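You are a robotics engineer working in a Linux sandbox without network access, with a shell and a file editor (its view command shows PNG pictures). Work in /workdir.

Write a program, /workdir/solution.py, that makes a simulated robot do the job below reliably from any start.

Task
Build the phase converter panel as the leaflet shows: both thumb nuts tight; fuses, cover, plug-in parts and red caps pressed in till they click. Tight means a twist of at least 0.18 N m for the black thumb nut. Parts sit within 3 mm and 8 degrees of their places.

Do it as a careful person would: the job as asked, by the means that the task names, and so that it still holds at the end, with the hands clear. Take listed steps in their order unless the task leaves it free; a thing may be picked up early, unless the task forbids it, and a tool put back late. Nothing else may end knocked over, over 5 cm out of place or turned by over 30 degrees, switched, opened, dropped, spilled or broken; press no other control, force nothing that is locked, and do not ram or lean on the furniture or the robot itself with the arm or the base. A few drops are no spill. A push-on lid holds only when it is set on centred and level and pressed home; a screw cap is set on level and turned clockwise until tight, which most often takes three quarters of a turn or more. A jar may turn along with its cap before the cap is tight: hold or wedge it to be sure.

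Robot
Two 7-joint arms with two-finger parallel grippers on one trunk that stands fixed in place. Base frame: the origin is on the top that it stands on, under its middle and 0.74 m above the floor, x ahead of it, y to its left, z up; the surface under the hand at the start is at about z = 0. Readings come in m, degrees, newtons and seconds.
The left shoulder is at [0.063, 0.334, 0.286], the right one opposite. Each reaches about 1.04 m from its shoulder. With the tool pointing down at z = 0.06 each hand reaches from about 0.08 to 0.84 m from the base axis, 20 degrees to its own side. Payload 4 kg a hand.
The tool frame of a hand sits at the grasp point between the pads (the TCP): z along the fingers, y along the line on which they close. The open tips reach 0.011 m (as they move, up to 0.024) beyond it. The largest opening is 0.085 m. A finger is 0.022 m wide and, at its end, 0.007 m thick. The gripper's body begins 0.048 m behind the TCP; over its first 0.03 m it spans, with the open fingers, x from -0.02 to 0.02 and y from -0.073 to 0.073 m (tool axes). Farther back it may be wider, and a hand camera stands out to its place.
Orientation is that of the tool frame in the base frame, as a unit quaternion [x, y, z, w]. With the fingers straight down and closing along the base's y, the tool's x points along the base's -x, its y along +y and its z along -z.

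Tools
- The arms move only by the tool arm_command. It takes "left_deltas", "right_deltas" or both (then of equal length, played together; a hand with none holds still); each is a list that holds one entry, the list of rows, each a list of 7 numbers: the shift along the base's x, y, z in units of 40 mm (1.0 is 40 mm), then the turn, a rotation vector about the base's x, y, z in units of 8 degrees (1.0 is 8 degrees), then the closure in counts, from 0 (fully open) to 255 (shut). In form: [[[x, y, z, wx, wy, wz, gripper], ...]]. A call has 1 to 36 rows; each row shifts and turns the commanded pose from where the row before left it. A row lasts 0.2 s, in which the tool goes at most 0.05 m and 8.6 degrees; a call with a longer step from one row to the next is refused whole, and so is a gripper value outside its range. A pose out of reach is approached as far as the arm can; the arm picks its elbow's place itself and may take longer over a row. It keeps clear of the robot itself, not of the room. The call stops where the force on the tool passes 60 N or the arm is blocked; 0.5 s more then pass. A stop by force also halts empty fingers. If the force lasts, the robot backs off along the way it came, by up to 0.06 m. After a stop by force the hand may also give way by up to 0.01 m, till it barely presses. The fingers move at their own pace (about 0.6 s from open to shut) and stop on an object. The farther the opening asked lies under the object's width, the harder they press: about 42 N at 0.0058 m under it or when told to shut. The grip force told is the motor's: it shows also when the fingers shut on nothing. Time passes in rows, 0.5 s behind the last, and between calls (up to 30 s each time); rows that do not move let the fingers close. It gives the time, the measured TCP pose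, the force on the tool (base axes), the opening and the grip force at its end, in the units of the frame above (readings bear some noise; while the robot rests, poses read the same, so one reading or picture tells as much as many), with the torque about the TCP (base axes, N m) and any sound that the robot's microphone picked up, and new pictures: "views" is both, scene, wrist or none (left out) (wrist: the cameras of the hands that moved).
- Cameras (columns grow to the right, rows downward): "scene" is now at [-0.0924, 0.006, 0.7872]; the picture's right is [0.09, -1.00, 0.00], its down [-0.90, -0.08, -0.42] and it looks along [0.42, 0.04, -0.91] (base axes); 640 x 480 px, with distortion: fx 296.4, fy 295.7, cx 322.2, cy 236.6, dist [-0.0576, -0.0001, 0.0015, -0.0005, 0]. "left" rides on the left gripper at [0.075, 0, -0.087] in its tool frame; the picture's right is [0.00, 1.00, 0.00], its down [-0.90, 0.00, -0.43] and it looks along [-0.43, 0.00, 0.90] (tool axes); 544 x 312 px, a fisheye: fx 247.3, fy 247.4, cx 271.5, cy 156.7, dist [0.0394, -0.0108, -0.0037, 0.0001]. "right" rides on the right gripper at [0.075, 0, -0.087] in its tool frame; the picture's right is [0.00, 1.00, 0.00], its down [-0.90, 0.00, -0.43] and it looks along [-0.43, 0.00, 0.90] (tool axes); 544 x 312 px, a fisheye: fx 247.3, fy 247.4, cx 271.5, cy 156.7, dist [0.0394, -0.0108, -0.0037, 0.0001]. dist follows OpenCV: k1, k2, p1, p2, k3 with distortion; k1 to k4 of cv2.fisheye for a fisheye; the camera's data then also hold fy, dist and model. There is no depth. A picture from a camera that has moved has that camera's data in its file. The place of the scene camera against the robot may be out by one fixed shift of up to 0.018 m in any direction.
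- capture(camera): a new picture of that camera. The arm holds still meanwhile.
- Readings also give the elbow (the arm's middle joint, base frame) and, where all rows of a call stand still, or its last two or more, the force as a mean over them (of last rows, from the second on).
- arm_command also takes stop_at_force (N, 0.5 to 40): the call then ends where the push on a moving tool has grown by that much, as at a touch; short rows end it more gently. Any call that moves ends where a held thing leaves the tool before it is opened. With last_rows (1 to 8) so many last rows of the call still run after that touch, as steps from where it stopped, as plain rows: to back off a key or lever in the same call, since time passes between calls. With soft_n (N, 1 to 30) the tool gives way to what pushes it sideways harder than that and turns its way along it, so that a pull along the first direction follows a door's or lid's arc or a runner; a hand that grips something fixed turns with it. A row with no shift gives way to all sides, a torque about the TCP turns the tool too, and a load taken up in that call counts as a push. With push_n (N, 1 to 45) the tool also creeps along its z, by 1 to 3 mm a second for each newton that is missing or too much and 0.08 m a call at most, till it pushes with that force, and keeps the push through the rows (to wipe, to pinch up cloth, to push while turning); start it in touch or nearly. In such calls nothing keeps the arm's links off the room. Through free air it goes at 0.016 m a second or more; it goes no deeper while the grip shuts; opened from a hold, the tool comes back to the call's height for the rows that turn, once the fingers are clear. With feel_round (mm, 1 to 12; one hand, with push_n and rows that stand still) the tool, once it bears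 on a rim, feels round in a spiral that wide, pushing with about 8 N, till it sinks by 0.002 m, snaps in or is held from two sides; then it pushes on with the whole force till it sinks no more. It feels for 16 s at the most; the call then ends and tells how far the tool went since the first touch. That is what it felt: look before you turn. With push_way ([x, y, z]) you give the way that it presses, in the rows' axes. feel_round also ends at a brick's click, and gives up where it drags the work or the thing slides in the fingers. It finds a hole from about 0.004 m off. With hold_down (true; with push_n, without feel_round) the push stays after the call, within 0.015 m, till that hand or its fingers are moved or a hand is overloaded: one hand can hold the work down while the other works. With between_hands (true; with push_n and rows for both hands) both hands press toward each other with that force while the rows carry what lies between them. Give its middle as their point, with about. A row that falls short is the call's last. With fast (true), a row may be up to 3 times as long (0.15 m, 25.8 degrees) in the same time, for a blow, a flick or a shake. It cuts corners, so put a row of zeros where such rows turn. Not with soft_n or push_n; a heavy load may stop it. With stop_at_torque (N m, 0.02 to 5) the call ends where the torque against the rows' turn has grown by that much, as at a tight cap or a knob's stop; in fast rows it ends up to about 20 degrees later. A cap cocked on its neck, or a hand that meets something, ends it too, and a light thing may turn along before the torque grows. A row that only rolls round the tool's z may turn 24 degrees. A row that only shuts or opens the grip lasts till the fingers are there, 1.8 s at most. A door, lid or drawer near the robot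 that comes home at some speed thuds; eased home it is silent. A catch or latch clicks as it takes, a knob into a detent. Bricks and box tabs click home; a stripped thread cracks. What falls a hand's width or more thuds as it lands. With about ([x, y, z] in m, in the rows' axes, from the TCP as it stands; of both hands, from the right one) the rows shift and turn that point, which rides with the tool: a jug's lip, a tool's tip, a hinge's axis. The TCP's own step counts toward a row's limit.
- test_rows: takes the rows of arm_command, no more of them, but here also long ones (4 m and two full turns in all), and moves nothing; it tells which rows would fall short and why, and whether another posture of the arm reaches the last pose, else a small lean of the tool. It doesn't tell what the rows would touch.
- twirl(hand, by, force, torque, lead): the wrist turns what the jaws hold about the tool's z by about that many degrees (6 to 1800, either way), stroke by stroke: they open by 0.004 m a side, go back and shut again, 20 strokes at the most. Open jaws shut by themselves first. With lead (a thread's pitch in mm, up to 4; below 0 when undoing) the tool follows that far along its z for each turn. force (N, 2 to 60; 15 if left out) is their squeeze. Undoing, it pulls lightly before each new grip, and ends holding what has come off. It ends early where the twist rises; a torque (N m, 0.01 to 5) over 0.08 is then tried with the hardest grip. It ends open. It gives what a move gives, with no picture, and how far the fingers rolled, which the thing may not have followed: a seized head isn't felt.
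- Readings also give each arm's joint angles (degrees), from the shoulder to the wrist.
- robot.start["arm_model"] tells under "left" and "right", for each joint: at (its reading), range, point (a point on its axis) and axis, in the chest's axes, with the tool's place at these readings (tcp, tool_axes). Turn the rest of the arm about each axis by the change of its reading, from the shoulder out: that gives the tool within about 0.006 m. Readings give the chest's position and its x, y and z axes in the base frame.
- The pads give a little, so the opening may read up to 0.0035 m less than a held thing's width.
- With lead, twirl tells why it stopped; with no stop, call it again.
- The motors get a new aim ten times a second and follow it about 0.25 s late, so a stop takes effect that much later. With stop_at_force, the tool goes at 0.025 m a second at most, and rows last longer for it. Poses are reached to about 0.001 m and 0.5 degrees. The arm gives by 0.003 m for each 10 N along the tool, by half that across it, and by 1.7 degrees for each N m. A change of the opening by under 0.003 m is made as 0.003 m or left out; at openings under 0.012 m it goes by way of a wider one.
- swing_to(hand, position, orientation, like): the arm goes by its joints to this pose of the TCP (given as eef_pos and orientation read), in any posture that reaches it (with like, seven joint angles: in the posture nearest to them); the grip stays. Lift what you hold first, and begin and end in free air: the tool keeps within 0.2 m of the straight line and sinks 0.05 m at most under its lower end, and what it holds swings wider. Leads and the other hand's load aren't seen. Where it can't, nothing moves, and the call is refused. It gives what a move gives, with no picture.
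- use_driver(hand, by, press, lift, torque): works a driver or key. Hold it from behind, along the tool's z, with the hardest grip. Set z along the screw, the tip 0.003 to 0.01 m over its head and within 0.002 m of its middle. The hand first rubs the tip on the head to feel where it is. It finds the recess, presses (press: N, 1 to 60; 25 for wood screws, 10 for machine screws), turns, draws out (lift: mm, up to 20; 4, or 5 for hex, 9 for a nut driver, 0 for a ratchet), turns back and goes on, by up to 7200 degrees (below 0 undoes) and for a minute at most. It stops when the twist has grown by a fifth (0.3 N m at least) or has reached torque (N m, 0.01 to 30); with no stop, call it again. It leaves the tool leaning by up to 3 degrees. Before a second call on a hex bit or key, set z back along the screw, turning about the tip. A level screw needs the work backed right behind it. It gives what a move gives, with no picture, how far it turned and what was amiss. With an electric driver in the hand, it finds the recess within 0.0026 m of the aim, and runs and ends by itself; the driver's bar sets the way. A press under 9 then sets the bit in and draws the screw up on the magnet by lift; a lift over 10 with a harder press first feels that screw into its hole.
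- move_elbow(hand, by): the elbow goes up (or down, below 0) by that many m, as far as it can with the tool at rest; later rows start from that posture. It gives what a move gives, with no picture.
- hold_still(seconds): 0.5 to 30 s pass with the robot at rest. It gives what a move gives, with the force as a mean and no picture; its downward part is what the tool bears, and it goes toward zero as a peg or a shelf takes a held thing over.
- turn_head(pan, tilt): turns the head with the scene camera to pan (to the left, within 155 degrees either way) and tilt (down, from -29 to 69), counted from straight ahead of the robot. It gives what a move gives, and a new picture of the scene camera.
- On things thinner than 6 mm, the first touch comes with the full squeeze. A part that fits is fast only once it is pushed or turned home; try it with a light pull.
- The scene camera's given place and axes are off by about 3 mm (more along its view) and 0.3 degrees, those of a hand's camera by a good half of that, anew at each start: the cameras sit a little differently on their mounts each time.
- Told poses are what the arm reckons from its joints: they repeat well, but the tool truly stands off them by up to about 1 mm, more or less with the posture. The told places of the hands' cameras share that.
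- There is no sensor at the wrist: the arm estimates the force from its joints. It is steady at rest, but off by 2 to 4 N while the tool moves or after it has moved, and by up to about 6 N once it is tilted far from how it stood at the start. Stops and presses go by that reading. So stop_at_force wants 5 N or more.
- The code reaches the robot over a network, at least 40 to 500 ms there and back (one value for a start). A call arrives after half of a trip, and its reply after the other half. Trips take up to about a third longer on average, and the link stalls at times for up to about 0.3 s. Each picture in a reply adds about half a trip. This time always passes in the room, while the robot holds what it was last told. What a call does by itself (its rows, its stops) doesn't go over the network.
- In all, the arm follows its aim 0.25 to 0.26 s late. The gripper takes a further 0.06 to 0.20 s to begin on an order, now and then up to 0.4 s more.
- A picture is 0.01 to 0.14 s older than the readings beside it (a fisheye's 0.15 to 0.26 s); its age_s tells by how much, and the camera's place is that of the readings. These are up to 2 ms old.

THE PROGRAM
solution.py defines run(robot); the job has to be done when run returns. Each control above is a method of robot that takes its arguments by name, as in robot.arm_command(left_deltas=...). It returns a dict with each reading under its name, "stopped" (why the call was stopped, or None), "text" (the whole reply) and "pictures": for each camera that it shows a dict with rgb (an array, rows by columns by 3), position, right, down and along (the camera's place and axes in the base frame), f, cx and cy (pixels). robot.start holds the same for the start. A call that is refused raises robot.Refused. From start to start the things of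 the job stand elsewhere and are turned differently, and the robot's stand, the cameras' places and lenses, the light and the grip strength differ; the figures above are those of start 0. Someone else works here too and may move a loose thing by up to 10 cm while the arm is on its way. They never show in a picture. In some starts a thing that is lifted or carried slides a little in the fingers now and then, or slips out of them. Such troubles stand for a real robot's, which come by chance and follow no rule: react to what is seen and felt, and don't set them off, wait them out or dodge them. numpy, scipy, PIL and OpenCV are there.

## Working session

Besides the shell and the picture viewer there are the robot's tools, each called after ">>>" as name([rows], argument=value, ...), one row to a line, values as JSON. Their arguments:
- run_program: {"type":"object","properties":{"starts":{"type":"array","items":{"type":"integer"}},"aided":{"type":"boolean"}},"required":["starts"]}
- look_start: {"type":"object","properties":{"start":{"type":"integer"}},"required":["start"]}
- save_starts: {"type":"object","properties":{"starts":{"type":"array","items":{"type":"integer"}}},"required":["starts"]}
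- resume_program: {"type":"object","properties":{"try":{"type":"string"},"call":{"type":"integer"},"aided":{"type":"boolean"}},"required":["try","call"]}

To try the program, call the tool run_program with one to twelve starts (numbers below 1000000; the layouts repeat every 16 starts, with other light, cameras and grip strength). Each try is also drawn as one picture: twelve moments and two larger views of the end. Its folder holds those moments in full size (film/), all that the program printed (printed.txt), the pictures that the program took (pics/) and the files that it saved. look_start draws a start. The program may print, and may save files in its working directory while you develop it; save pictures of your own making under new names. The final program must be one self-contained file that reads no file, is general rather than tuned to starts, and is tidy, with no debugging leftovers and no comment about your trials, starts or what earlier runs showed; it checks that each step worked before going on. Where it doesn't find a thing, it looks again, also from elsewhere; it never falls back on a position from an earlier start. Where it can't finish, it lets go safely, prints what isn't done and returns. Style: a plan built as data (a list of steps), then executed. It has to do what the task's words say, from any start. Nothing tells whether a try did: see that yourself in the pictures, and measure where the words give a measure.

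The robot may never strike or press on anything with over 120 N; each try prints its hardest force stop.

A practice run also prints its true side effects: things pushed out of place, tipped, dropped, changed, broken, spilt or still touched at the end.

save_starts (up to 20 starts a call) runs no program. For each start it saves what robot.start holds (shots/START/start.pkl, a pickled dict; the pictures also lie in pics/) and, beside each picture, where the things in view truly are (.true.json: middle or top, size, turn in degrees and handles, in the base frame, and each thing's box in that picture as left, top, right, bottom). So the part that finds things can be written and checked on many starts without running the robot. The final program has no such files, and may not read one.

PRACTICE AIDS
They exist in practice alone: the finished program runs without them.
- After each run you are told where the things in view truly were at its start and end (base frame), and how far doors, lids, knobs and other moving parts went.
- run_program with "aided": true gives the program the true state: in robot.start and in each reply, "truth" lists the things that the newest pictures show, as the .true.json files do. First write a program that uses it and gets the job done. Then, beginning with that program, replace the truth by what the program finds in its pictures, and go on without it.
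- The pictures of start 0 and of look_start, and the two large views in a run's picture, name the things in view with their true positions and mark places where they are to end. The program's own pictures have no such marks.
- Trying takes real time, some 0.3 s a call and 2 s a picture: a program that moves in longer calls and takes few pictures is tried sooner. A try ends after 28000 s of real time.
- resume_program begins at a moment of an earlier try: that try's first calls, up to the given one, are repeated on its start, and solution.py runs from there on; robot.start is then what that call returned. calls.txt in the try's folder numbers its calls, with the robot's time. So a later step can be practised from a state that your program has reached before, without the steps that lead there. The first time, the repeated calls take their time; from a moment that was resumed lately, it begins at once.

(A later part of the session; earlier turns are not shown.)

>>> run_program(starts=[239,255,224,225,226,227,228,229,230,231,237,238])

```text
start 239: the program ran to its end; ended at 1964 s after 654 calls; force stops 0; side effects: none; picture: runs/031_start239/film.png
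truly, at the start (base frame, m): panel chassis middle [0.242, 0.08, 0.056], turned 15.0 degrees; run capacitor middle [0.412, 0.275, 0.044], turned 71.0 degrees; start capacitor middle [0.458, 0.519, 0.044], turned 101.0 degrees; run capacitor middle [0.49, 0.338, 0.044], turned 120.0 degrees; brown clamp strap middle [0.292, 0.45, 0.016], turned -73.0 degrees; red terminal cap middle [0.598, 0.389, 0.009], turned 116.0 degrees; red terminal cap middle [0.135, 0.252, 0.009], turned 74.0 degrees; red terminal cap middle [0.46, 0.429, 0.009], turned 1.0 degrees; black thumb nut middle [0.364, -0.219, 0.008], turned 49.0 degrees; black thumb nut middle [0.498, -0.087, 0.008], turned -132.0 degrees; white contactor middle [0.063, -0.126, 0.022], turned -155.0 degrees; blue start relay middle [0.372, -0.385, 0.017], turned -71.0 degrees; green terminal block middle [0.436, -0.11, 0.01], turned 159.0 degrees; cartridge fuse middle [0.163, -0.1, 0.007], turned 24.0 degrees; cartridge fuse middle [0.338, -0.147, 0.007], turned 62.0 degrees; cartridge fuse middle [0.103, -0.237, 0.007], turned 3.0 degrees
truly, at the end (base frame, m): panel chassis middle [0.242, 0.08, 0.056], turned 15.0 degrees; start capacitor middle [0.23, 0.124, 0.074], turned 101.0 degrees; run capacitor middle [0.28, 0.137, 0.074], turned -56.0 degrees; brown clamp strap middle [0.23, 0.124, 0.1], turned -165.0 degrees; red terminal cap middle [0.28, 0.137, 0.114], turned 115.0 degrees; red terminal cap middle [0.18, 0.111, 0.114], turned 156.0 degrees; red terminal cap middle [0.23, 0.124, 0.114], turned -121.0 degrees; black thumb nut middle [0.33, 0.151, 0.112], turned -113.0 degrees; black thumb nut middle [0.129, 0.097, 0.112], turned 47.0 degrees; white contactor middle [0.144, 0.012, 0.061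], turned 15.0 degrees; blue start relay middle [0.206, 0.029, 0.056], turned 15.0 degrees; green terminal block middle [0.373, 0.073, 0.047], turned 15.0 degrees; orange fuse cover middle [0.295, 0.052, 0.054], turned -164.0 degrees; brass foot plate middle [0.08, -0.67, 0.008], turned -90.0 degrees; brass thumb nut middle [0.195, -0.669, 0.007], turned 90.0 degrees; brass thumb nut middle [0.195, -0.613, 0.007], turned 90.0 degrees
seated 16, 85 pictures, 2093s real, cpu 65s

start 255: the program ran to its end; ended at 1728 s after 636 calls; force stops 0; side effects: none; picture: runs/031_start255/film.png
truly, at the start (base frame, m): panel chassis middle [0.242, 0.08, 0.056], turned 15.0 degrees; run capacitor middle [0.412, 0.275, 0.044], turned 71.0 degrees; start capacitor middle [0.458, 0.519, 0.044], turned 101.0 degrees; run capacitor middle [0.49, 0.338, 0.044], turned 120.0 degrees; brown clamp strap middle [0.292, 0.45, 0.016], turned -73.0 degrees; red terminal cap middle [0.598, 0.389, 0.009], turned 116.0 degrees; red terminal cap middle [0.135, 0.252, 0.009], turned 74.0 degrees; red terminal cap middle [0.46, 0.429, 0.009], turned 1.0 degrees; black thumb nut middle [0.364, -0.219, 0.008], turned 49.0 degrees; black thumb nut middle [0.498, -0.087, 0.008], turned -132.0 degrees; white contactor middle [0.063, -0.126, 0.022], turned -155.0 degrees; blue start relay middle [0.372, -0.385, 0.017], turned -71.0 degrees; green terminal block middle [0.436, -0.11, 0.01], turned 159.0 degrees; cartridge fuse middle [0.163, -0.1, 0.007], turned 24.0 degrees; cartridge fuse middle [0.338, -0.147, 0.007], turned 62.0 degrees; cartridge fuse middle [0.103, -0.237, 0.007], turned 3.0 degrees
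truly, at the end (base frame, m): panel chassis middle [0.242, 0.08, 0.056], turned 15.0 degrees; run capacitor middle [0.18, 0.111, 0.074], turned 101.0 degrees; start capacitor middle [0.231, 0.124, 0.074], turned 100.0 degrees; run capacitor middle [0.281, 0.137, 0.074], turned 120.0 degrees; brown clamp strap middle [0.231, 0.124, 0.1], turned -165.0 degrees; red terminal cap middle [0.281, 0.137, 0.114], turned 116.0 degrees; red terminal cap middle [0.18, 0.111, 0.114], turned 161.0 degrees; red terminal cap middle [0.231, 0.124, 0.114], turned -120.0 degrees; black thumb nut middle [0.33, 0.151, 0.112], turned -126.0 degrees; black thumb nut middle [0.13, 0.097, 0.112], turned 81.0 degrees; white contactor middle [0.144, 0.012, 0.061], turned 15.0 degrees; blue start relay middle [0.206, 0.028, 0.056], turned 15.0 degrees; green terminal block middle [0.373, 0.073, 0.047], turned 15.0 degrees; orange fuse cover middle [0.295, 0.052, 0.054], turned -165.0 degrees; brass foot plate middle [0.08, -0.67, 0.008], turned -90.0 degrees; brass thumb nut middle [0.195, -0.669, 0.007], turned 90.0 degrees
seated 16, 81 pictures, 1765s real, cpu 61s
[56] Trying again: the fingers did not close on the fuse as they should.

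start 224: the program ran to its end; ended at 7585 s after 971 calls; force stops 0; side effects: none; picture: runs/031_start224/film.png
truly, at the start (base frame, m): panel chassis middle [0.227, 0.115, 0.056], turned 170.0 degrees; run capacitor middle [0.416, 0.409, 0.044], turned 158.0 degrees; start capacitor middle [0.438, 0.239, 0.044], turned 170.0 degrees; run capacitor middle [0.193, 0.492, 0.044], turned 58.0 degrees; brown clamp strap middle [0.329, 0.421, 0.016], turned -93.0 degrees; red terminal cap middle [0.263, 0.34, 0.009], turned -121.0 degrees; red terminal cap middle [0.477, 0.315, 0.009], turned -150.0 degrees; red terminal cap middle [0.342, 0.594, 0.009], turned -172.0 degrees; black thumb nut middle [0.345, -0.045, 0.008], turned 164.0 degrees; black thumb nut middle [0.493, -0.133, 0.008], turned -134.0 degrees; white contactor middle [0.459, -0.394, 0.022], turned 39.0 degrees; blue start relay middle [0.375, -0.119, 0.017], turned -35.0 degrees; green terminal block middle [0.485, -0.265, 0.01], turned 127.0 degrees; cartridge fuse middle [0.126, -0.24, 0.007], turned 150.0 degrees; cartridge fuse middle [0.13, -0.081, 0.007], turned 116.0 degrees; cartridge fuse middle [0.474, 0.0, 0.007], turned -79.0 degrees
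truly, at the end (base frame, m): panel chassis middle [0.227, 0.115, 0.056], turned 170.0 degrees; run capacitor middle [0.269, 0.061, 0.074], turned -162.0 degrees; start capacitor middle [0.218, 0.07, 0.074], turned 174.0 degrees; run capacitor middle [0.167, 0.079, 0.074], turned -115.0 degrees; brown clamp strap middle [0.219, 0.07, 0.1], turned 169.0 degrees; red terminal cap middle [0.263, 0.34, 0.009], turned -121.0 degrees; red terminal cap middle [0.477, 0.315, 0.009], turned -150.0 degrees; red terminal cap middle [0.342, 0.594, 0.009], turned -172.0 degrees; black thumb nut middle [0.321, 0.052, 0.112], turned -90.0 degrees; black thumb nut middle [0.493, -0.133, 0.008], turned -134.0 degrees; white contactor middle [0.344, 0.134, 0.061], turned 170.0 degrees; blue start relay middle [0.281, 0.146, 0.056], turned 169.0 degrees; green terminal block middle [0.111, 0.177, 0.047], turned 169.0 degrees; orange fuse cover middle [0.191, 0.163, 0.054], turned -10.0 degrees; brass foot plate middle [0.08, -0.67, 0.008], turned -90.0 degrees; brass thumb nut middle [0.195, -0.669, 0.007], turned 90.0 degrees
seated 11, 94 pictures, 9313s real, cpu 97s
[248] Trying again: the blue relay slipped out of the fingers.
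[265] Trying again: the blue relay slipped out of the fingers.
[450] Trying again: the run capacitor slipped out of the fingers.
[571] Trying again: the thumb nut is not fast in its place.
[608] Trying again: the thumb nut is not fast in its place.
[644] Trying again: the thumb nut is not fast in its place.
[680] Trying again: the thumb nut is not fast in its place.
[716] Trying again: the thumb nut is not fast in its place.
[752] Trying again: the thumb nut is not fast in its place.
[788] Trying again: the thumb nut is not fast in its place.
[824] Trying again: the thumb nut is not fast in its place.
[860] Trying again: the thumb nut is not fast in its place.
[896] Trying again: the thumb nut is not fast in its place.
[932] Trying again: the thumb nut is not fast in its place.
[968] Trying again: the thumb nut is not fast in its place.
[968] Stopped, because the thumb nut is not fast in its place. Not done: screw the first thumb nut tight; screw the

start 225: the program ran to its end; ended at 1871 s after 702 calls; force stops 0; side effects: none; picture: runs/031_start225/film.png
truly, at the start (base frame, m): panel chassis middle [0.112, 0.163, 0.056], turned 179.0 degrees; run capacitor middle [0.233, 0.301, 0.044], turned -76.0 degrees; start capacitor middle [0.404, 0.428, 0.044], turned 99.0 degrees; run capacitor middle [0.343, 0.296, 0.044], turned 46.0 degrees; brown clamp strap middle [0.157, 0.394, 0.016], turned -96.0 degrees; red terminal cap middle [0.392, 0.605, 0.009], turned 56.0 degrees; red terminal cap middle [0.362, 0.144, 0.009], turned 177.0 degrees; red terminal cap middle [0.536, 0.461, 0.009], turned -103.0 degrees; black thumb nut middle [0.308, -0.126, 0.008], turned -108.0 degrees; black thumb nut middle [0.349, 0.095, 0.008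], turned 119.0 degrees; white contactor middle [0.403, 0.018, 0.022], turned 74.0 degrees; blue start relay middle [0.511, -0.147, 0.017], turned 111.0 degrees; green terminal block middle [0.435, -0.082, 0.01], turned -41.0 degrees; cartridge fuse middle [0.4, -0.174, 0.007], turned -38.0 degrees; cartridge fuse middle [0.307, -0.254, 0.007], turned -109.0 degrees; cartridge fuse middle [0.508, -0.218, 0.007], turned 139.0 degrees
truly, at the end (base frame, m): panel chassis middle [0.112, 0.163, 0.056], turned 179.0 degrees; run capacitor middle [0.163, 0.117, 0.074], turned -88.0 degrees; start capacitor middle [0.111, 0.117, 0.074], turned 143.0 degrees; run capacitor middle [0.059, 0.118, 0.074], turned 53.0 degrees; brown clamp strap middle [0.111, 0.118, 0.1], turned 179.0 degrees; red terminal cap middle [0.059, 0.118, 0.114], turned -123.0 degrees; red terminal cap middle [0.163, 0.117, 0.114], turned 64.0 degrees; red terminal cap middle [0.111, 0.117, 0.114], turned -72.0 degrees; black thumb nut middle [0.007, 0.119, 0.112], turned -174.0 degrees; black thumb nut middle [0.215, 0.115, 0.112], turned -115.0 degrees; white contactor middle [0.225, 0.201, 0.061], turned 179.0 degrees; blue start relay middle [0.161, 0.202, 0.056], turned 179.0 degrees; green terminal block middle [-0.012, 0.206, 0.047], turned 179.0 degrees; orange fuse cover middle [0.069, 0.204, 0.054], turned -1.0 degrees; brass baluster middle [0.225, -0.67, 0.03], turned -90.0 degrees; brass thumb nut middle [0.145, -0.619, 0.007], turned 90.0 degrees
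seated 16, 89 pictures, 1900s real, cpu 80s
[217] Trying again: the green terminal block slipped out of the fingers.
[341] Trying again: the fingers did not close on the white contactor as they should.
[504] Trying again: the clamp strap slipped out of the fingers.

start 226: the program ran to its end; ended at 1663 s after 582 calls; force stops 0; side effects: none; picture: runs/031_start226/film.png
truly, at the start (base frame, m): panel chassis middle [0.247, 0.103, 0.056], turned -122.0 degrees; run capacitor middle [0.453, 0.112, 0.044], turned -127.0 degrees; start capacitor middle [0.361, 0.532, 0.044], turned 69.0 degrees; run capacitor middle [0.398, 0.445, 0.044], turned -142.0 degrees; brown clamp strap middle [0.29, 0.447, 0.016], turned -90.0 degrees; red terminal cap middle [0.195, 0.338, 0.009], turned -114.0 degrees; red terminal cap middle [0.569, 0.48, 0.009], turned -157.0 degrees; red terminal cap middle [0.497, 0.542, 0.009], turned 139.0 degrees; black thumb nut middle [0.36, -0.394, 0.008], turned -164.0 degrees; black thumb nut middle [0.387, -0.291, 0.008], turned 150.0 degrees; white contactor middle [0.191, -0.161, 0.022], turned 32.0 degrees; blue start relay middle [0.459, -0.093, 0.017], turned -40.0 degrees; green terminal block middle [0.296, -0.274, 0.01], turned -95.0 degrees; cartridge fuse middle [0.379, -0.114, 0.007], turned 76.0 degrees; cartridge fuse middle [0.488, -0.337, 0.007], turned -140.0 degrees; cartridge fuse middle [0.441, -0.233, 0.007], turned -165.0 degrees
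truly, at the end (base frame, m): panel chassis middle [0.248, 0.103, 0.056], turned -122.0 degrees; run capacitor middle [0.315, 0.123, 0.074], turned -96.0 degrees; start capacitor middle [0.287, 0.079, 0.074], turned 66.0 degrees; run capacitor middle [0.259, 0.035, 0.074], turned -144.0 degrees; brown clamp strap middle [0.287, 0.079, 0.1], turned 58.0 degrees; red terminal cap middle [0.315, 0.123, 0.114], turned 154.0 degrees; red terminal cap middle [0.287, 0.079, 0.114], turned -55.0 degrees; red terminal cap middle [0.259, 0.035, 0.114], turned 141.0 degrees; black thumb nut middle [0.231, -0.009, 0.112], turned 72.0 degrees; black thumb nut middle [0.342, 0.167, 0.112], turned 142.0 degrees; white contactor middle [0.273, 0.219, 0.061], turned -122.0 degrees; blue start relay middle [0.239, 0.165, 0.056], turned -122.0 degrees; green terminal block middle [0.147, 0.019, 0.047], turned -122.0 degrees; orange fuse cover middle [0.19, 0.087, 0.054], turned 58.0 degrees; brass foot plate middle [0.08, -0.67, 0.008], turned -90.0 degrees; brass thumb nut middle [0.195, -0.669, 0.007], turned 90.0 degrees
seated 16, 79 pictures, 1688s real, cpu 64s
[86] Trying again: the fingers did not close on the fuse as they should.

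start 227: the program ran to its end; ended at 2014 s after 735 calls; force stops 0; side effects: none; picture: runs/031_start227/film.png
truly, at the start (base frame, m): panel chassis middle [0.298, 0.017, 0.056], turned -91.0 degrees; run capacitor middle [0.101, 0.187, 0.044], turned 75.0 degrees; start capacitor middle [0.488, 0.156, 0.044], turned 160.0 degrees; run capacitor middle [0.489, 0.289, 0.044], turned -146.0 degrees; brown clamp strap middle [0.291, 0.356, 0.016], turned -80.0 degrees; red terminal cap middle [0.441, 0.005, 0.009], turned 12.0 degrees; red terminal cap middle [0.147, 0.112, 0.009], turned -31.0 degrees; red terminal cap middle [0.449, 0.455, 0.009], turned -180.0 degrees; black thumb nut middle [0.507, -0.342, 0.008], turned -116.0 degrees; black thumb nut middle [0.506, 0.0, 0.008], turned -115.0 degrees; white contactor middle [0.376, -0.197, 0.022], turned -63.0 degrees; blue start relay middle [0.174, -0.236, 0.017], turned 95.0 degrees; green terminal block middle [0.423, -0.313, 0.01], turned -119.0 degrees; cartridge fuse middle [0.481, -0.104, 0.007], turned 124.0 degrees; cartridge fuse middle [0.559, -0.251, 0.007], turned 166.0 degrees; cartridge fuse middle [0.357, -0.314, 0.007], turned -6.0 degrees
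truly, at the end (base frame, m): panel chassis middle [0.298, 0.017, 0.056], turned -91.0 degrees; run capacitor middle [0.345, 0.069, 0.074], turned 180.0 degrees; start capacitor middle [0.344, 0.017, 0.074], turned 159.0 degrees; run capacitor middle [0.343, -0.036, 0.074], turned -8.0 degrees; brown clamp strap middle [0.344, 0.016, 0.1], turned -91.0 degrees; red terminal cap middle [0.345, 0.069, 0.114], turned -4.0 degrees; red terminal cap middle [0.344, 0.017, 0.114], turned -32.0 degrees; red terminal cap middle [0.343, -0.036, 0.114], turned 37.0 degrees; black thumb nut middle [0.342, -0.088, 0.112], turned 54.0 degrees; black thumb nut middle [0.346, 0.12, 0.112], turned 174.0 degrees; white contactor middle [0.26, 0.13, 0.061], turned -91.0 degrees; blue start relay middle [0.258, 0.066, 0.056], turned -91.0 degrees; green terminal block middle [0.256, -0.107, 0.047], turned -91.0 degrees; orange fuse cover middle [0.257, -0.026, 0.054], turned -91.0 degrees; brass thumb nut middle [0.195, -0.713, 0.007], turned 90.0 degrees; red hose plug middle [0.24, 0.654, 0.007], turned -137.0 degrees
seated 16, 84 pictures, 2349s real, cpu 74s
[676] Trying again: the red cap does not go into its place.

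start 228: the program ran to its end; ended at 1562 s after 599 calls; force stops 0; side effects: none; picture: runs/031_start228/film.png
truly, at the start (base frame, m): panel chassis middle [0.242, -0.098, 0.056], turned -46.0 degrees; run capacitor middle [0.541, 0.184, 0.044], turned 143.0 degrees; start capacitor middle [0.364, 0.248, 0.044], turned -158.0 degrees; run capacitor middle [0.48, 0.358, 0.044], turned 95.0 degrees; brown clamp strap middle [0.285, 0.224, 0.016], turned -94.0 degrees; red terminal cap middle [0.213, 0.239, 0.009], turned 166.0 degrees; red terminal cap middle [0.409, 0.331, 0.009], turned 169.0 degrees; red terminal cap middle [0.449, 0.154, 0.009], turned 120.0 degrees; black thumb nut middle [0.148, -0.382, 0.008], turned 2.0 degrees; black thumb nut middle [0.488, -0.226, 0.008], turned 82.0 degrees; white contactor middle [0.437, -0.33, 0.022], turned -70.0 degrees; blue start relay middle [0.362, -0.353, 0.017], turned 90.0 degrees; green terminal block middle [0.532, -0.36, 0.01], turned -84.0 degrees; cartridge fuse middle [0.377, -0.416, 0.007], turned 17.0 degrees; cartridge fuse middle [0.549, -0.471, 0.007], turned -88.0 degrees; cartridge fuse middle [0.455, -0.121, 0.007], turned -63.0 degrees
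truly, at the end (base frame, m): panel chassis middle [0.242, -0.098, 0.056], turned -46.0 degrees; run capacitor middle [0.24, -0.029, 0.074], turned -53.0 degrees; start capacitor middle [0.276, -0.066, 0.074], turned -159.0 degrees; run capacitor middle [0.312, -0.104, 0.074], turned 93.0 degrees; brown clamp strap middle [0.275, -0.066, 0.1], turned -46.0 degrees; red terminal cap middle [0.276, -0.066, 0.114], turned -44.0 degrees; red terminal cap middle [0.312, -0.104, 0.114], turned 166.0 degrees; red terminal cap middle [0.24, -0.029, 0.114], turned -34.0 degrees; black thumb nut middle [0.348, -0.14, 0.112], turned -70.0 degrees; black thumb nut middle [0.203, 0.009, 0.112], turned 97.0 degrees; white contactor middle [0.136, -0.045, 0.061], turned -46.0 degrees; blue start relay middle [0.18, -0.091, 0.056], turned -45.0 degrees; green terminal block middle [0.301, -0.215, 0.047], turned -46.0 degrees; orange fuse cover middle [0.244, -0.157, 0.054], turned 134.0 degrees; red hose plug middle [0.24, 0.554, 0.007], turned -137.0 degrees; brass thumb nut middle [0.195, -0.813, 0.007], turned 90.0 degrees
seated 16, 77 pictures, 1544s real, cpu 59s

start 229: the program ran to its end; ended at 1748 s after 604 calls; force stops 0; side effects: none; picture: runs/031_start229/film.png
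truly, at the start (base frame, m): panel chassis middle [0.315, -0.05, 0.056], turned -90.0 degrees; run capacitor middle [0.516, 0.32, 0.044], turned 138.0 degrees; start capacitor middle [0.474, -0.002, 0.044], turned -162.0 degrees; run capacitor middle [0.15, 0.3, 0.044], turned -152.0 degrees; brown clamp strap middle [0.32, 0.278, 0.016], turned -97.0 degrees; red terminal cap middle [0.447, -0.191, 0.009], turned -48.0 degrees; red terminal cap middle [0.418, 0.194, 0.009], turned -48.0 degrees; red terminal cap middle [0.111, 0.058, 0.009], turned 35.0 degrees; black thumb nut middle [0.447, -0.093, 0.008], turned -2.0 degrees; black thumb nut middle [0.128, -0.089, 0.008], turned -85.0 degrees; white contactor middle [0.17, -0.33, 0.022], turned 145.0 degrees; blue start relay middle [0.365, -0.371, 0.017], turned 88.0 degrees; green terminal block middle [0.488, -0.379, 0.01], turned -58.0 degrees; cartridge fuse middle [0.379, -0.268, 0.007], turned -118.0 degrees; cartridge fuse middle [0.494, -0.072, 0.007], turned 17.0 degrees; cartridge fuse middle [0.18, -0.092, 0.007], turned -25.0 degrees
truly, at the end (base frame, m): panel chassis middle [0.315, -0.05, 0.056], turned -90.0 degrees; run capacitor middle [0.362, -0.102, 0.074], turned -87.0 degrees; start capacitor middle [0.362, -0.05, 0.074], turned -161.0 degrees; run capacitor middle [0.361, 0.002, 0.074], turned 161.0 degrees; brown clamp strap middle [0.362, -0.05, 0.1], turned -90.0 degrees; red terminal cap middle [0.361, 0.002, 0.114], turned -136.0 degrees; red terminal cap middle [0.362, -0.05, 0.114], turned -138.0 degrees; red terminal cap middle [0.362, -0.102, 0.114], turned 38.0 degrees; black thumb nut middle [0.361, 0.055, 0.112], turned -23.0 degrees; black thumb nut middle [0.362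, -0.153, 0.112], turned -154.0 degrees; white contactor middle [0.275, 0.062, 0.061], turned -90.0 degrees; blue start relay middle [0.275, -0.002, 0.056], turned -90.0 degrees; green terminal block middle [0.276, -0.175, 0.047], turned -90.0 degrees; orange fuse cover middle [0.275, -0.094, 0.054], turned 90.0 degrees; red hose plug middle [0.24, 0.604, 0.007], turned -137.0 degrees; brass thumb nut middle [0.195, -0.763, 0.007], turned 90.0 degrees
seated 16, 79 pictures, 2034s real, cpu 141s
[277] Trying again: the fingers did not close on the white contactor as they should.

start 230: the program ran to its end; ended at 1770 s after 620 calls; force stops 0; side effects: none; picture: runs/031_start230/film.png
truly, at the start (base frame, m): panel chassis middle [0.29, 0.094, 0.056], turned -96.0 degrees; run capacitor middle [0.462, 0.391, 0.044], turned 54.0 degrees; start capacitor middle [0.485, 0.215, 0.044], turned -50.0 degrees; run capacitor middle [0.528, 0.513, 0.044], turned -17.0 degrees; brown clamp strap middle [0.313, 0.414, 0.016], turned -90.0 degrees; red terminal cap middle [0.15, 0.325, 0.009], turned -106.0 degrees; red terminal cap middle [0.453, 0.147, 0.009], turned 67.0 degrees; red terminal cap middle [0.249, 0.326, 0.009], turned 76.0 degrees; black thumb nut middle [0.441, -0.182, 0.008], turned -4.0 degrees; black thumb nut middle [0.363, -0.12, 0.008], turned -99.0 degrees; white contactor middle [0.451, -0.086, 0.022], turned 70.0 degrees; blue start relay middle [0.359, -0.221, 0.017], turned 126.0 degrees; green terminal block middle [0.286, -0.366, 0.01], turned 171.0 degrees; cartridge fuse middle [0.474, 0.021, 0.007], turned -51.0 degrees; cartridge fuse middle [0.138, -0.185, 0.007], turned 176.0 degrees; cartridge fuse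 middle [0.205, -0.326, 0.007], turned 178.0 degrees
truly, at the end (base frame, m): panel chassis middle [0.29, 0.094, 0.056], turned -96.0 degrees; run capacitor middle [0.342, 0.141, 0.074], turned 178.0 degrees; start capacitor middle [0.336, 0.089, 0.074], turned -56.0 degrees; run capacitor middle [0.331, 0.038, 0.074], turned -22.0 degrees; brown clamp strap middle [0.336, 0.089, 0.1], turned 84.0 degrees; red terminal cap middle [0.331, 0.038, 0.114], turned -172.0 degrees; red terminal cap middle [0.342, 0.141, 0.114], turned 121.0 degrees; red terminal cap middle [0.336, 0.089, 0.114], turned 176.0 degrees; black thumb nut middle [0.325, -0.015, 0.112], turned 175.0 degrees; black thumb nut middle [0.347, 0.192, 0.112], turned 165.0 degrees; white contactor middle [0.262, 0.209, 0.061], turned -96.0 degrees; blue start relay middle [0.255, 0.146, 0.056], turned -96.0 degrees; green terminal block middle [0.237, -0.027, 0.047], turned -96.0 degrees; orange fuse cover middle [0.246, 0.054, 0.054], turned 84.0 degrees; brass foot plate middle [0.08, -0.67, 0.008], turned -90.0 degrees; brass thumb nut middle [0.195, -0.669, 0.007], turned 90.0 degrees
seated 16, 76 pictures, 1999s real, cpu 53s
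[107] Trying again: the fingers did not close on the fuse cover as they should.
[499] Trying again: the red cap is not fast in its place.

start 231: the program ran to its end; ended at 1574 s after 596 calls; force stops 0; side effects: none; picture: runs/031_start231/film.png
truly, at the start (base frame, m): panel chassis middle [0.317, -0.047, 0.056], turned -89.0 degrees; run capacitor middle [0.356, 0.297, 0.044], turned -72.0 degrees; start capacitor middle [0.177, 0.109, 0.044], turned 179.0 degrees; run capacitor middle [0.435, 0.428, 0.044], turned 100.0 degrees; brown clamp strap middle [0.224, 0.274, 0.016], turned -100.0 degrees; red terminal cap middle [0.456, -0.129, 0.009], turned 169.0 degrees; red terminal cap middle [0.456, 0.191, 0.009], turned -43.0 degrees; red terminal cap middle [0.459, 0.288, 0.009], turned 110.0 degrees; black thumb nut middle [0.454, -0.466, 0.008], turned -162.0 degrees; black thumb nut middle [0.461, -0.188, 0.008], turned 17.0 degrees; white contactor middle [0.461, -0.046, 0.022], turned -60.0 degrees; blue start relay middle [0.415, -0.382, 0.017], turned 116.0 degrees; green terminal block middle [0.357, -0.466, 0.01], turned -131.0 degrees; cartridge fuse middle [0.375, -0.274, 0.007], turned -67.0 degrees; cartridge fuse middle [0.116, -0.23, 0.007], turned 46.0 degrees; cartridge fuse middle [0.194, -0.173, 0.007], turned -11.0 degrees
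truly, at the end (base frame, m): panel chassis middle [0.316, -0.047, 0.056], turned -89.0 degrees; run capacitor middle [0.362, 0.005, 0.074], turned -132.0 degrees; start capacitor middle [0.363, -0.046, 0.074], turned -177.0 degrees; run capacitor middle [0.364, -0.099, 0.074], turned -118.0 degrees; brown clamp strap middle [0.362, -0.046, 0.1], turned -89.0 degrees; red terminal cap middle [0.362, 0.005, 0.114], turned 140.0 degrees; red terminal cap middle [0.363, -0.046, 0.114], turned -41.0 degrees; red terminal cap middle [0.364, -0.099, 0.114], turned -102.0 degrees; black thumb nut middle [0.364, -0.151, 0.112], turned 23.0 degrees; black thumb nut middle [0.361, 0.057, 0.112], turned -10.0 degrees; white contactor middle [0.275, 0.064, 0.061], turned -89.0 degrees; blue start relay middle [0.276, 0.0, 0.057], turned -90.0 degrees; green terminal block middle [0.278, -0.173, 0.047], turned -89.0 degrees; orange fuse cover middle [0.277, -0.092, 0.054], turned -89.0 degrees; red hose plug middle [0.24, 0.604, 0.007], turned -137.0 degrees; brass thumb nut middle [0.195, -0.763, 0.007], turned 90.0 degrees
seated 16, 75 pictures, 1607s real, cpu 59s
[250] Trying again: the blue relay slipped out of the fingers.

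start 237: the program ran to its end; ended at 1647 s after 570 calls; force stops 0; side effects: none; picture: runs/031_start237/film.png
truly, at the start (base frame, m): panel chassis middle [0.315, 0.2, 0.056], turned -90.0 degrees; run capacitor middle [0.455, 0.383, 0.044], turned -59.0 degrees; start capacitor middle [0.366, 0.42, 0.044], turned 155.0 degrees; run capacitor middle [0.458, 0.621, 0.044], turned -101.0 degrees; brown clamp strap middle [0.247, 0.535, 0.016], turned -80.0 degrees; red terminal cap middle [0.46, 0.231, 0.009], turned -105.0 degrees; red terminal cap middle [0.412, 0.534, 0.009], turned -51.0 degrees; red terminal cap middle [0.163, 0.319, 0.009], turned 92.0 degrees; black thumb nut middle [0.456, 0.016, 0.008], turned -126.0 degrees; black thumb nut middle [0.472, 0.173, 0.008], turned 44.0 degrees; white contactor middle [0.132, -0.049, 0.022], turned -125.0 degrees; blue start relay middle [0.569, -0.187, 0.017], turned -105.0 degrees; green terminal block middle [0.363, -0.143, 0.01], turned -80.0 degrees; cartridge fuse middle [0.157, 0.049, 0.007], turned 105.0 degrees; cartridge fuse middle [0.564, -0.079, 0.007], turned -54.0 degrees; cartridge fuse middle [0.262, -0.231, 0.007], turned 78.0 degrees
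truly, at the end (base frame, m): panel chassis middle [0.315, 0.201, 0.056], turned -90.0 degrees; run capacitor middle [0.361, 0.253, 0.074], turned 71.0 degrees; start capacitor middle [0.361, 0.201, 0.074], turned 153.0 degrees; run capacitor middle [0.362, 0.148, 0.074], turned -101.0 degrees; brown clamp strap middle [0.361, 0.201, 0.1], turned 90.0 degrees; red terminal cap middle [0.361, 0.253, 0.114], turned 150.0 degrees; red terminal cap middle [0.362, 0.148, 0.114], turned -49.0 degrees; red terminal cap middle [0.361, 0.201, 0.114], turned -47.0 degrees; black thumb nut middle [0.361, 0.097, 0.112], turned -1.0 degrees; black thumb nut middle [0.361, 0.305, 0.112], turned -150.0 degrees; white contactor middle [0.274, 0.312, 0.061], turned -90.0 degrees; blue start relay middle [0.274, 0.249, 0.057], turned -91.0 degrees; green terminal block middle [0.275, 0.075, 0.047], turned -90.0 degrees; orange fuse cover middle [0.275, 0.156, 0.054], turned 90.0 degrees; brass foot plate middle [0.08, -0.57, 0.008], turned -90.0 degrees; brass thumb nut middle [0.195, -0.569, 0.007], turned 90.0 degrees
seated 16, 75 pictures, 1781s real, cpu 60s

start 238: the program ran to its end; ended at 1575 s after 622 calls; force stops 0; side effects: none; picture: runs/031_start238/film.png
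truly, at the start (base frame, m): panel chassis middle [0.372, 0.35, 0.056], turned -75.0 degrees; run capacitor middle [0.558, 0.224, 0.044], turned -58.0 degrees; start capacitor middle [0.475, 0.618, 0.044], turned -25.0 degrees; run capacitor middle [0.82, 0.354, 0.044], turned 42.0 degrees; brown clamp strap middle [0.602, 0.56, 0.016], turned -134.0 degrees; red terminal cap middle [0.829, 0.429, 0.009], turned -62.0 degrees; red terminal cap middle [0.747, 0.529, 0.009], turned -154.0 degrees; red terminal cap middle [0.61, 0.292, 0.009], turned 71.0 degrees; black thumb nut middle [0.161, 0.022, 0.008], turned 45.0 degrees; black thumb nut middle [0.377, -0.069, 0.008], turned 8.0 degrees; white contactor middle [0.329, 0.094, 0.022], turned 22.0 degrees; blue start relay middle [0.432, 0.06, 0.017], turned 61.0 degrees; green terminal block middle [0.426, -0.14, 0.01], turned 155.0 degrees; cartridge fuse middle [0.51, 0.149, 0.007], turned -40.0 degrees; cartridge fuse middle [0.115, 0.193, 0.007], turned -125.0 degrees; cartridge fuse middle [0.241, -0.053, 0.007], turned -138.0 degrees
truly, at the end (base frame, m): panel chassis middle [0.372, 0.35, 0.056], turned -75.0 degrees; run capacitor middle [0.403, 0.413, 0.074], turned 147.0 degrees; start capacitor middle [0.417, 0.363, 0.074], turned -25.0 degrees; run capacitor middle [0.43, 0.312, 0.074], turned 38.0 degrees; brown clamp strap middle [0.416, 0.363, 0.1], turned 105.0 degrees; red terminal cap middle [0.43, 0.312, 0.114], turned -80.0 degrees; red terminal cap middle [0.417, 0.363, 0.114], turned -155.0 degrees; red terminal cap middle [0.403, 0.413, 0.114], turned -168.0 degrees; black thumb nut middle [0.389, 0.462, 0.112], turned 145.0 degrees; black thumb nut middle [0.444, 0.262, 0.112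], turned 72.0 degrees; white contactor middle [0.304, 0.448, 0.061], turned -75.0 degrees; blue start relay middle [0.32, 0.386, 0.056], turned -74.0 degrees; green terminal block middle [0.366, 0.219, 0.047], turned -74.0 degrees; orange fuse cover middle [0.345, 0.297, 0.054], turned 105.0 degrees; folding rule middle [0.332, -0.361, 0.017], turned 53.0 degrees
seated 16, 78 pictures, 1851s real, cpu 53s
[402] Trying again: the run capacitor slipped out of the fingers.
```

```bash
cd /workdir; n=$(grep -n "== screw the first" runs/031_start224/log.txt | cut -d: -f1); sed -n "$((n-14)),$((n+95))p" runs/031_start224/log.txt | cut -c1-230
```

```text
[520|1260]   measure True clamp str [329,422,17] up[0, 0, 1] z-103 moved [-0,-0.2,0.4] best 0.69/287 of 3 doubts 0 []
[520|1260]  plan clamp str ('left', 0, '1.5', 'seat') 0.2s
[524|1268]   down False d[-0.2,0.1,0.1] r[0.1,0.1,0.2] F 1.0
[526|1272]   took 35.9 36.0
[526|1272]  travel left [194,75,164] lean 0 q [-62,10,0,127,0,44,128] cost 0.0
[526|1272]    path ['[53,15,-48,129,18,43,86]', '[-62,10,0,127,0,44,128]'] 0.1s
[529|1280]   in hand 0.69 0.85/192 d[-0.5,0.3,-0.4] r[0,0.3,-0.1]
[529|1280]   chassis 0.75/126 d[0.2,0,0] r[-0,-0,-0]
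[532|1285]   down False d[-0.2,0.2,-0.1] r[0.1,-0,-0.1] F -0.2
[533|1286]    ! arm_command stopped in row 2 (left hand): TOUCHi None 
[533|1286]   touch True d[0.2,-0.6,5.5] r[0.1,-0,-0.1] [-62,16,-0,131,1,32,127]
[533|1286]   entered True d[0.2,-0.6,1.5] r[0.1,-0,-0.1] [-62,16,-0,131,1,32,127]
[537|1292]   seated True 0.79/207 d[-0.1,-0.9,1.5] r[0.1,0.3,-0.2] chassis 0.78/143 d[0.1,0.2,-0] r[-0,-0,0]
[537|1292] ## Done: lay the strap over the capacitors.
[537|1292] == screw the first thumb nut tight 1013s
[537|1292]  plan thumb nut ('left', 0, '0.0', 'seat') 0.2s
[537|1292]  travel left [434,-111,127] lean 0 q [-50,45,0,72,0,63,143] cost 0.0
[540|1298]   measure True thumb nut [433,-112,8] up[0, 0, 1] z-34 moved [-0.7,-0.2,0] best 0.85/68 of 8 doubts 0 []
[540|1298]  plan thumb nut ('left', 0, '0.0', 'seat') 0.2s
[544|1307]   down False d[0.1,0.2,-0.3] r[-0.1,0.1,-0.3] F 0.3
[546|1310]   took 25.6 25.2
[546|1310]  travel left [322,52,176] lean 0 q [-47,19,0,110,0,51,-36] cost 0.0
[549|1322]   in hand 0.05 0.68/57 d[-0.3,0.2,1] r[-0,0.1,-0]
[549|1322]   chassis 0.65/222 d[-0.8,-0.5,-0] r[0,0,0.1]
[552|1327]   down False d[-0.3,0.7,0.1] r[-0.1,-0.3,-0.2] F 0.7
[553|1328]    ! arm_command stopped in row 2 (left hand): TOUCHi None 
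[553|1328]   touch True d[0,-0,3.2] r[-0,-0.2,-0.2] [-47,24,1,114,-0,42,-36]
[553|1328]   entered True d[0,-0,-0.8] r[-0,-0.2,-0.2] [-47,24,1,114,-0,42,-36]
[555|1380]   twirl False d[-0.1,0.4,0.3] r[-0.5,0.9,179.8] 720.0 [-10,34,-52,113,35,50,110] z 131.0 w 37.6
[557|1442]   twirl False d[-0.8,-0.8,-0.1] r[-0.1,-0.2,-0.7] 720.0 [-9,34,-54,113,36,51,108] z 132.6 w 37.6
[559|1503]   twirl False d[0.4,0.2,-0.7] r[-0.5,-0.5,-0.1] 720.0 [-9,35,-55,113,37,51,108] z 132.2 w 37.6
[561|1564]   twirl False d[0.2,0.3,0] r[-0.3,0.5,-0.1] 720.0 [-8,35,-55,112,36,52,109] z 132.2 w 37.6
[563|1624]   twirl False d[0.4,-0.8,-0.1] r[-0.2,-0.1,-0.6] 720.0 [-9,35,-55,112,37,52,108] z 133.1 w 38.0
[565|1686]   twirl False d[0.1,0.6,-0.2] r[-0.3,-0.2,0] 720.0 [-8,35,-56,112,37,52,109] z 133.0 w 37.6
[567|1746]   twirl False d[-0.5,0.2,0] r[-0.1,-0.3,-0.1] 720.0 [-9,35,-55,112,37,52,108] z 133.0 w 37.6
[569|1807]   twirl False d[0.5,0,0.6] r[-0.6,-0.2,-0.5] 720.0 [-8,35,-56,113,37,52,110] z 133.5 w 37.6
[571|1810] ## Trying again: the thumb nut is not fast in its place.
[571|1810]  plan thumb nut ('left', 0, '4.1', 'seat') 1.4s
[571|1810]  travel left [321,52,176] lean 0 q [-47,19,0,110,0,51,143] cost 4.1
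[571|1810]    path ['[-4,29,-62,106,29,63,116]', '[-47,16,0,107,0,56,143]', '[-47,19,0,110,0,51,143]'] 0.1s
[576|1820]   measure True thumb nut [322,52,112] up[0, 0, 1] z171 moved [0.6,0.2,0] best 0.87/80 of 1 doubts 0 []
[576|1820]  plan thumb nut ('left', 0, '4.1', 'seat') 0.5s
[580|1827]   down False d[0.3,0.2,0] r[-0.1,0,0.1] F 0.8
[583|1832]   took 24.8 25.2
[583|1832]  travel left [321,52,176] lean 0 q [-47,19,0,110,0,51,-67] cost 0.0
[586|1846]   in hand 0.07 0.65/53 d[0.2,0.1,1] r[-0,0.1,0]
[586|1846]   chassis 0.64/290 d[-0.1,-0.4,-0] r[-0,0,-0.1]
[589|1850]   down False d[-0.7,0.6,-0.2] r[-0.2,-0,0.3] F 0.7
[590|1852]    ! arm_command stopped in row 2 (left hand): TOUCHi None 
[590|1852]   touch True d[-0.1,-0.3,3.2] r[-0.2,-0.1,0.3] [-46,24,-0,114,-0,42,-67]
[590|1852]   entered True d[-0.1,-0.3,-0.8] r[-0.2,-0.1,0.3] [-46,24,-0,114,-0,42,-67]
[592|1903]   twirl False d[-0.2,0.2,0.6] r[-1,1.3,179.5] 720.0 [-13,32,-48,113,32,48,82] z 131.6 w 37.6
[594|1965]   twirl False d[0.7,0.2,1.5] r[-0.1,-0.2,-0.4] 720.0 [-13,32,-47,113,31,49,83] z 134.3 w 37.6
[596|2025]   twirl False d[0.7,0.3,1.1] r[-0.2,-0.2,-0.8] 720.0 [-13,32,-47,112,31,49,84] z 134.1 w 37.6
[598|2087]   twirl False d[0.5,0.8,0.8] r[-0.1,0.1,-0.3] 720.0 [-13,32,-47,112,30,49,85] z 134.0 w 37.6
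[600|2148]   twirl False d[0.2,0.9,0.1] r[-0.6,-0.3,-0.6] 720.0 [-13,31,-47,113,31,48,85] z 133.7 w 37.6
[602|2210]   twirl False d[-0.3,-0.3,-0.3] r[0.1,-0.3,0] 720.0 [-14,32,-47,113,31,49,84] z 133.4 w 37.6
[604|2272]   twirl False d[0.4,0.5,0.6] r[-0.1,-0.4,-0.8] 720.0 [-14,32,-47,112,31,49,85] z 134.0 w 37.6
[606|2332]   twirl False d[0.9,0.5,0.6] r[-0.5,-0.8,-0.3] 720.0 [-13,31,-48,113,31,48,85] z 134.0 w 37.6
[608|2335] ## Trying again: the thumb nut is not fast in its place.
[608|2335]  plan thumb nut ('left', 0, '4.1', 'seat') 1.4s
[608|2335]  travel left [321,52,176] lean 0 q [-47,19,0,110,0,51,113] cost 4.1
[608|2335]    path ['[-8,25,-54,106,23,61,92]', '[-47,19,0,110,0,51,113]'] 0.1s
[612|2344]   measure True thumb nut [321,52,112] up[0, 0, 1] z171 moved [0.4,0.6,0] best 0.82/79 of 1 doubts 0 []
[612|2344]  plan thumb nut ('left', 0, '4.1', 'seat') 0.4s
[616|2350]   down False d[-0,0.2,-0.5] r[-0.1,-0,0.1] F 0.4
[619|2355]   took 25.2 25.2
[619|2355]  travel left [321,52,176] lean 0 q [-47,19,0,110,0,51,-67] cost 0.0
[622|2367]   in hand 0.08 0.68/56 d[-0.4,0.2,0.8] r[-0,0.1,-0]
[622|2367]   chassis 0.64/283 d[-0,0.2,-0] r[-0,0,-0.1]
[625|2372]   down False d[-0.3,0.5,-0.5] r[0,0,0.2] F 0.1
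[626|2373]   touch False d[0.2,-0.1,3.3] r[0,0,0.2] [-46,24,-0,114,-0,43,-66]
[626|2373]   entered True d[0.2,-0.1,-0.7] r[0,0,0.2] [-46,24,-0,114,-0,43,-66]
[628|2426]   twirl False d[0.8,0.8,-1.8] r[0,-0,177.3] 720.0 [-13,33,-48,113,32,49,84] z 128.7 w 37.6
[630|2488]   twirl False d[0.1,0.4,-0.7] r[-0.2,0.1,-0.3] 720.0 [-13,32,-48,113,32,49,85] z 132.1 w 37.6
[632|2549]   twirl False d[-1,0,-0.7] r[0.1,-0.6,-0.2] 720.0 [-14,32,-47,113,32,49,85] z 132.3 w 37.6
[634|2610]   twirl False d[-0.1,-0.2,0.4] r[0.4,-0.5,-0.1] 720.0 [-14,32,-47,113,32,49,85] z 132.7 w 37.6
[636|2672]   twirl False d[-0.9,0.5,0.1] r[-0.3,-0.5,-0.5] 720.0 [-13,32,-48,113,32,49,86] z 132.6 w 37.6
[638|2734]   twirl False d[0.7,-0.6,0.6] r[-0,-0,-0.1] 720.0 [-13,32,-48,112,31,50,87] z 133.1 w 37.6
[640|2795]   twirl False d[-0.5,0.3,0.2] r[-0.3,-1.1,-0.2] 720.0 [-13,32,-48,113,32,48,86] z 133.2 w 37.6
[642|2856]   twirl False d[0,-0.5,-0.5] r[-0.5,0.3,-0.1] 720.0 [-12,32,-48,112,31,49,87] z 131.8 w 37.6
[644|2859] ## Trying again: the thumb nut is not fast in its place.
[644|2859]  plan thumb nut ('left', 0, '4.1', 'seat') 1.4s
[644|2859]  travel left [321,52,176] lean 0 q [-47,19,0,110,0,51,113] cost 4.1
[644|2859]    path ['[-8,25,-54,106,24,61,93]', '[-47,19,0,110,0,51,113]'] 0.1s
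[648|2868]   measure True thumb nut [322,52,112] up[0, 0, 1] z170 moved [0.7,0.4,0] best 0.84/79 of 1 doubts 0 []
[648|2868]  plan thumb nut ('left', 0, '4.1', 'seat') 0.5s
[652|2874]   down False d[0.3,0.4,-0.5] r[-0.2,0.2,-0] F -0.8
[655|2879]   took 25.2 25.2
[655|2879]  travel left [321,52,176] lean 0 q [-47,19,-0,110,0,51,-67] cost 0.0
[658|2891]   in hand 0.15 0.65/53 d[-0.6,0.2,-0.3] r[-0,0.1,-0]
[658|2891]   chassis 0.65/289 d[-0.1,-0.2,-0] r[-0,0,0]
[661|2896]   down False d[-0.5,0.2,-0.1] r[-0.2,-0.1,-0.2] F 1.2
[662|2897]   touch False d[0.1,-0,2.5] r[-0.2,-0.2,-0.1] [-46,24,-0,114,0,42,-66]
[662|2897]   entered True d[0.1,-0,-1.5] r[-0.2,-0.2,-0.1] [-46,24,-0,114,0,42,-66]
[664|2952]   twirl False d[0.1,0.2,-0.2] r[0.1,0.7,168.2] 720.0 [-8,37,-57,112,39,52,87] z 128.3 w 37.2
[666|3013]   twirl False d[-0.4,0.5,1.3] r[0.1,-0.3,-0.7] 720.0 [-10,34,-53,112,35,51,91] z 132.5 w 38.0
[668|3075]   twirl False d[0.5,1.3,0.3] r[0.4,-0.4,-0.5] 720.0 [-12,33,-51,113,34,50,92] z 131.4 w 37.6
[670|3136]   twirl False d[-0.3,-0.1,1] r[-0.5,0.1,-0.5] 720.0 [-10,33,-51,113,34,49,94] z 132.4 w 37.6
[672|3198]   twirl False d[0,0.3,-0.3] r[-0.7,-0.3,0.3] 720.0 [-11,33,-50,113,34,49,93] z 131.0 w 37.6
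[674|3259]   twirl False d[-0.8,0.7,0.4] r[-0.5,-0.6,-0.8] 720.0 [-12,33,-50,113,34,50,94] z 131.8 w 37.6
[676|3321]   twirl False d[-0.1,1.2,-0.2] r[0,-0.6,0] 720.0 [-12,33,-50,113,34,50,94] z 131.6 w 37.6
[678|3382]   twirl False d[0.4,-0.2,0.1] r[0.2,0.6,-0.6] 720.0 [-11,34,-51,112,33,51,96] z 131.9 w 37.6
[680|3385] ## Trying again: the thumb nut is not fast in its place.
[680|3385]  plan thumb nut ('left', 0, '4.1', 'seat') 1.3s
[680|3385]  travel left [321,51,176] lean 0 q [-47,19,0,110,0,51,128] cost 4.1
[680|3385]    path ['[-6,27,-57,106,26,61,101]', '[-47,19,0,110,0,51,128]'] 0.1s
[684|3394]   measure True thumb nut [321,52,112] up[0, 0, 1] z168 moved [-0.3,0.5,0.1] best 0.79/80 of 1 doubts 0 []
[684|3394]  plan thumb nut ('left', 0, '4.1', 'seat') 0.4s
[688|3401]   down False d[0.3,-0.1,-0] r[0.2,-0.2,0.1] F 1.7
```

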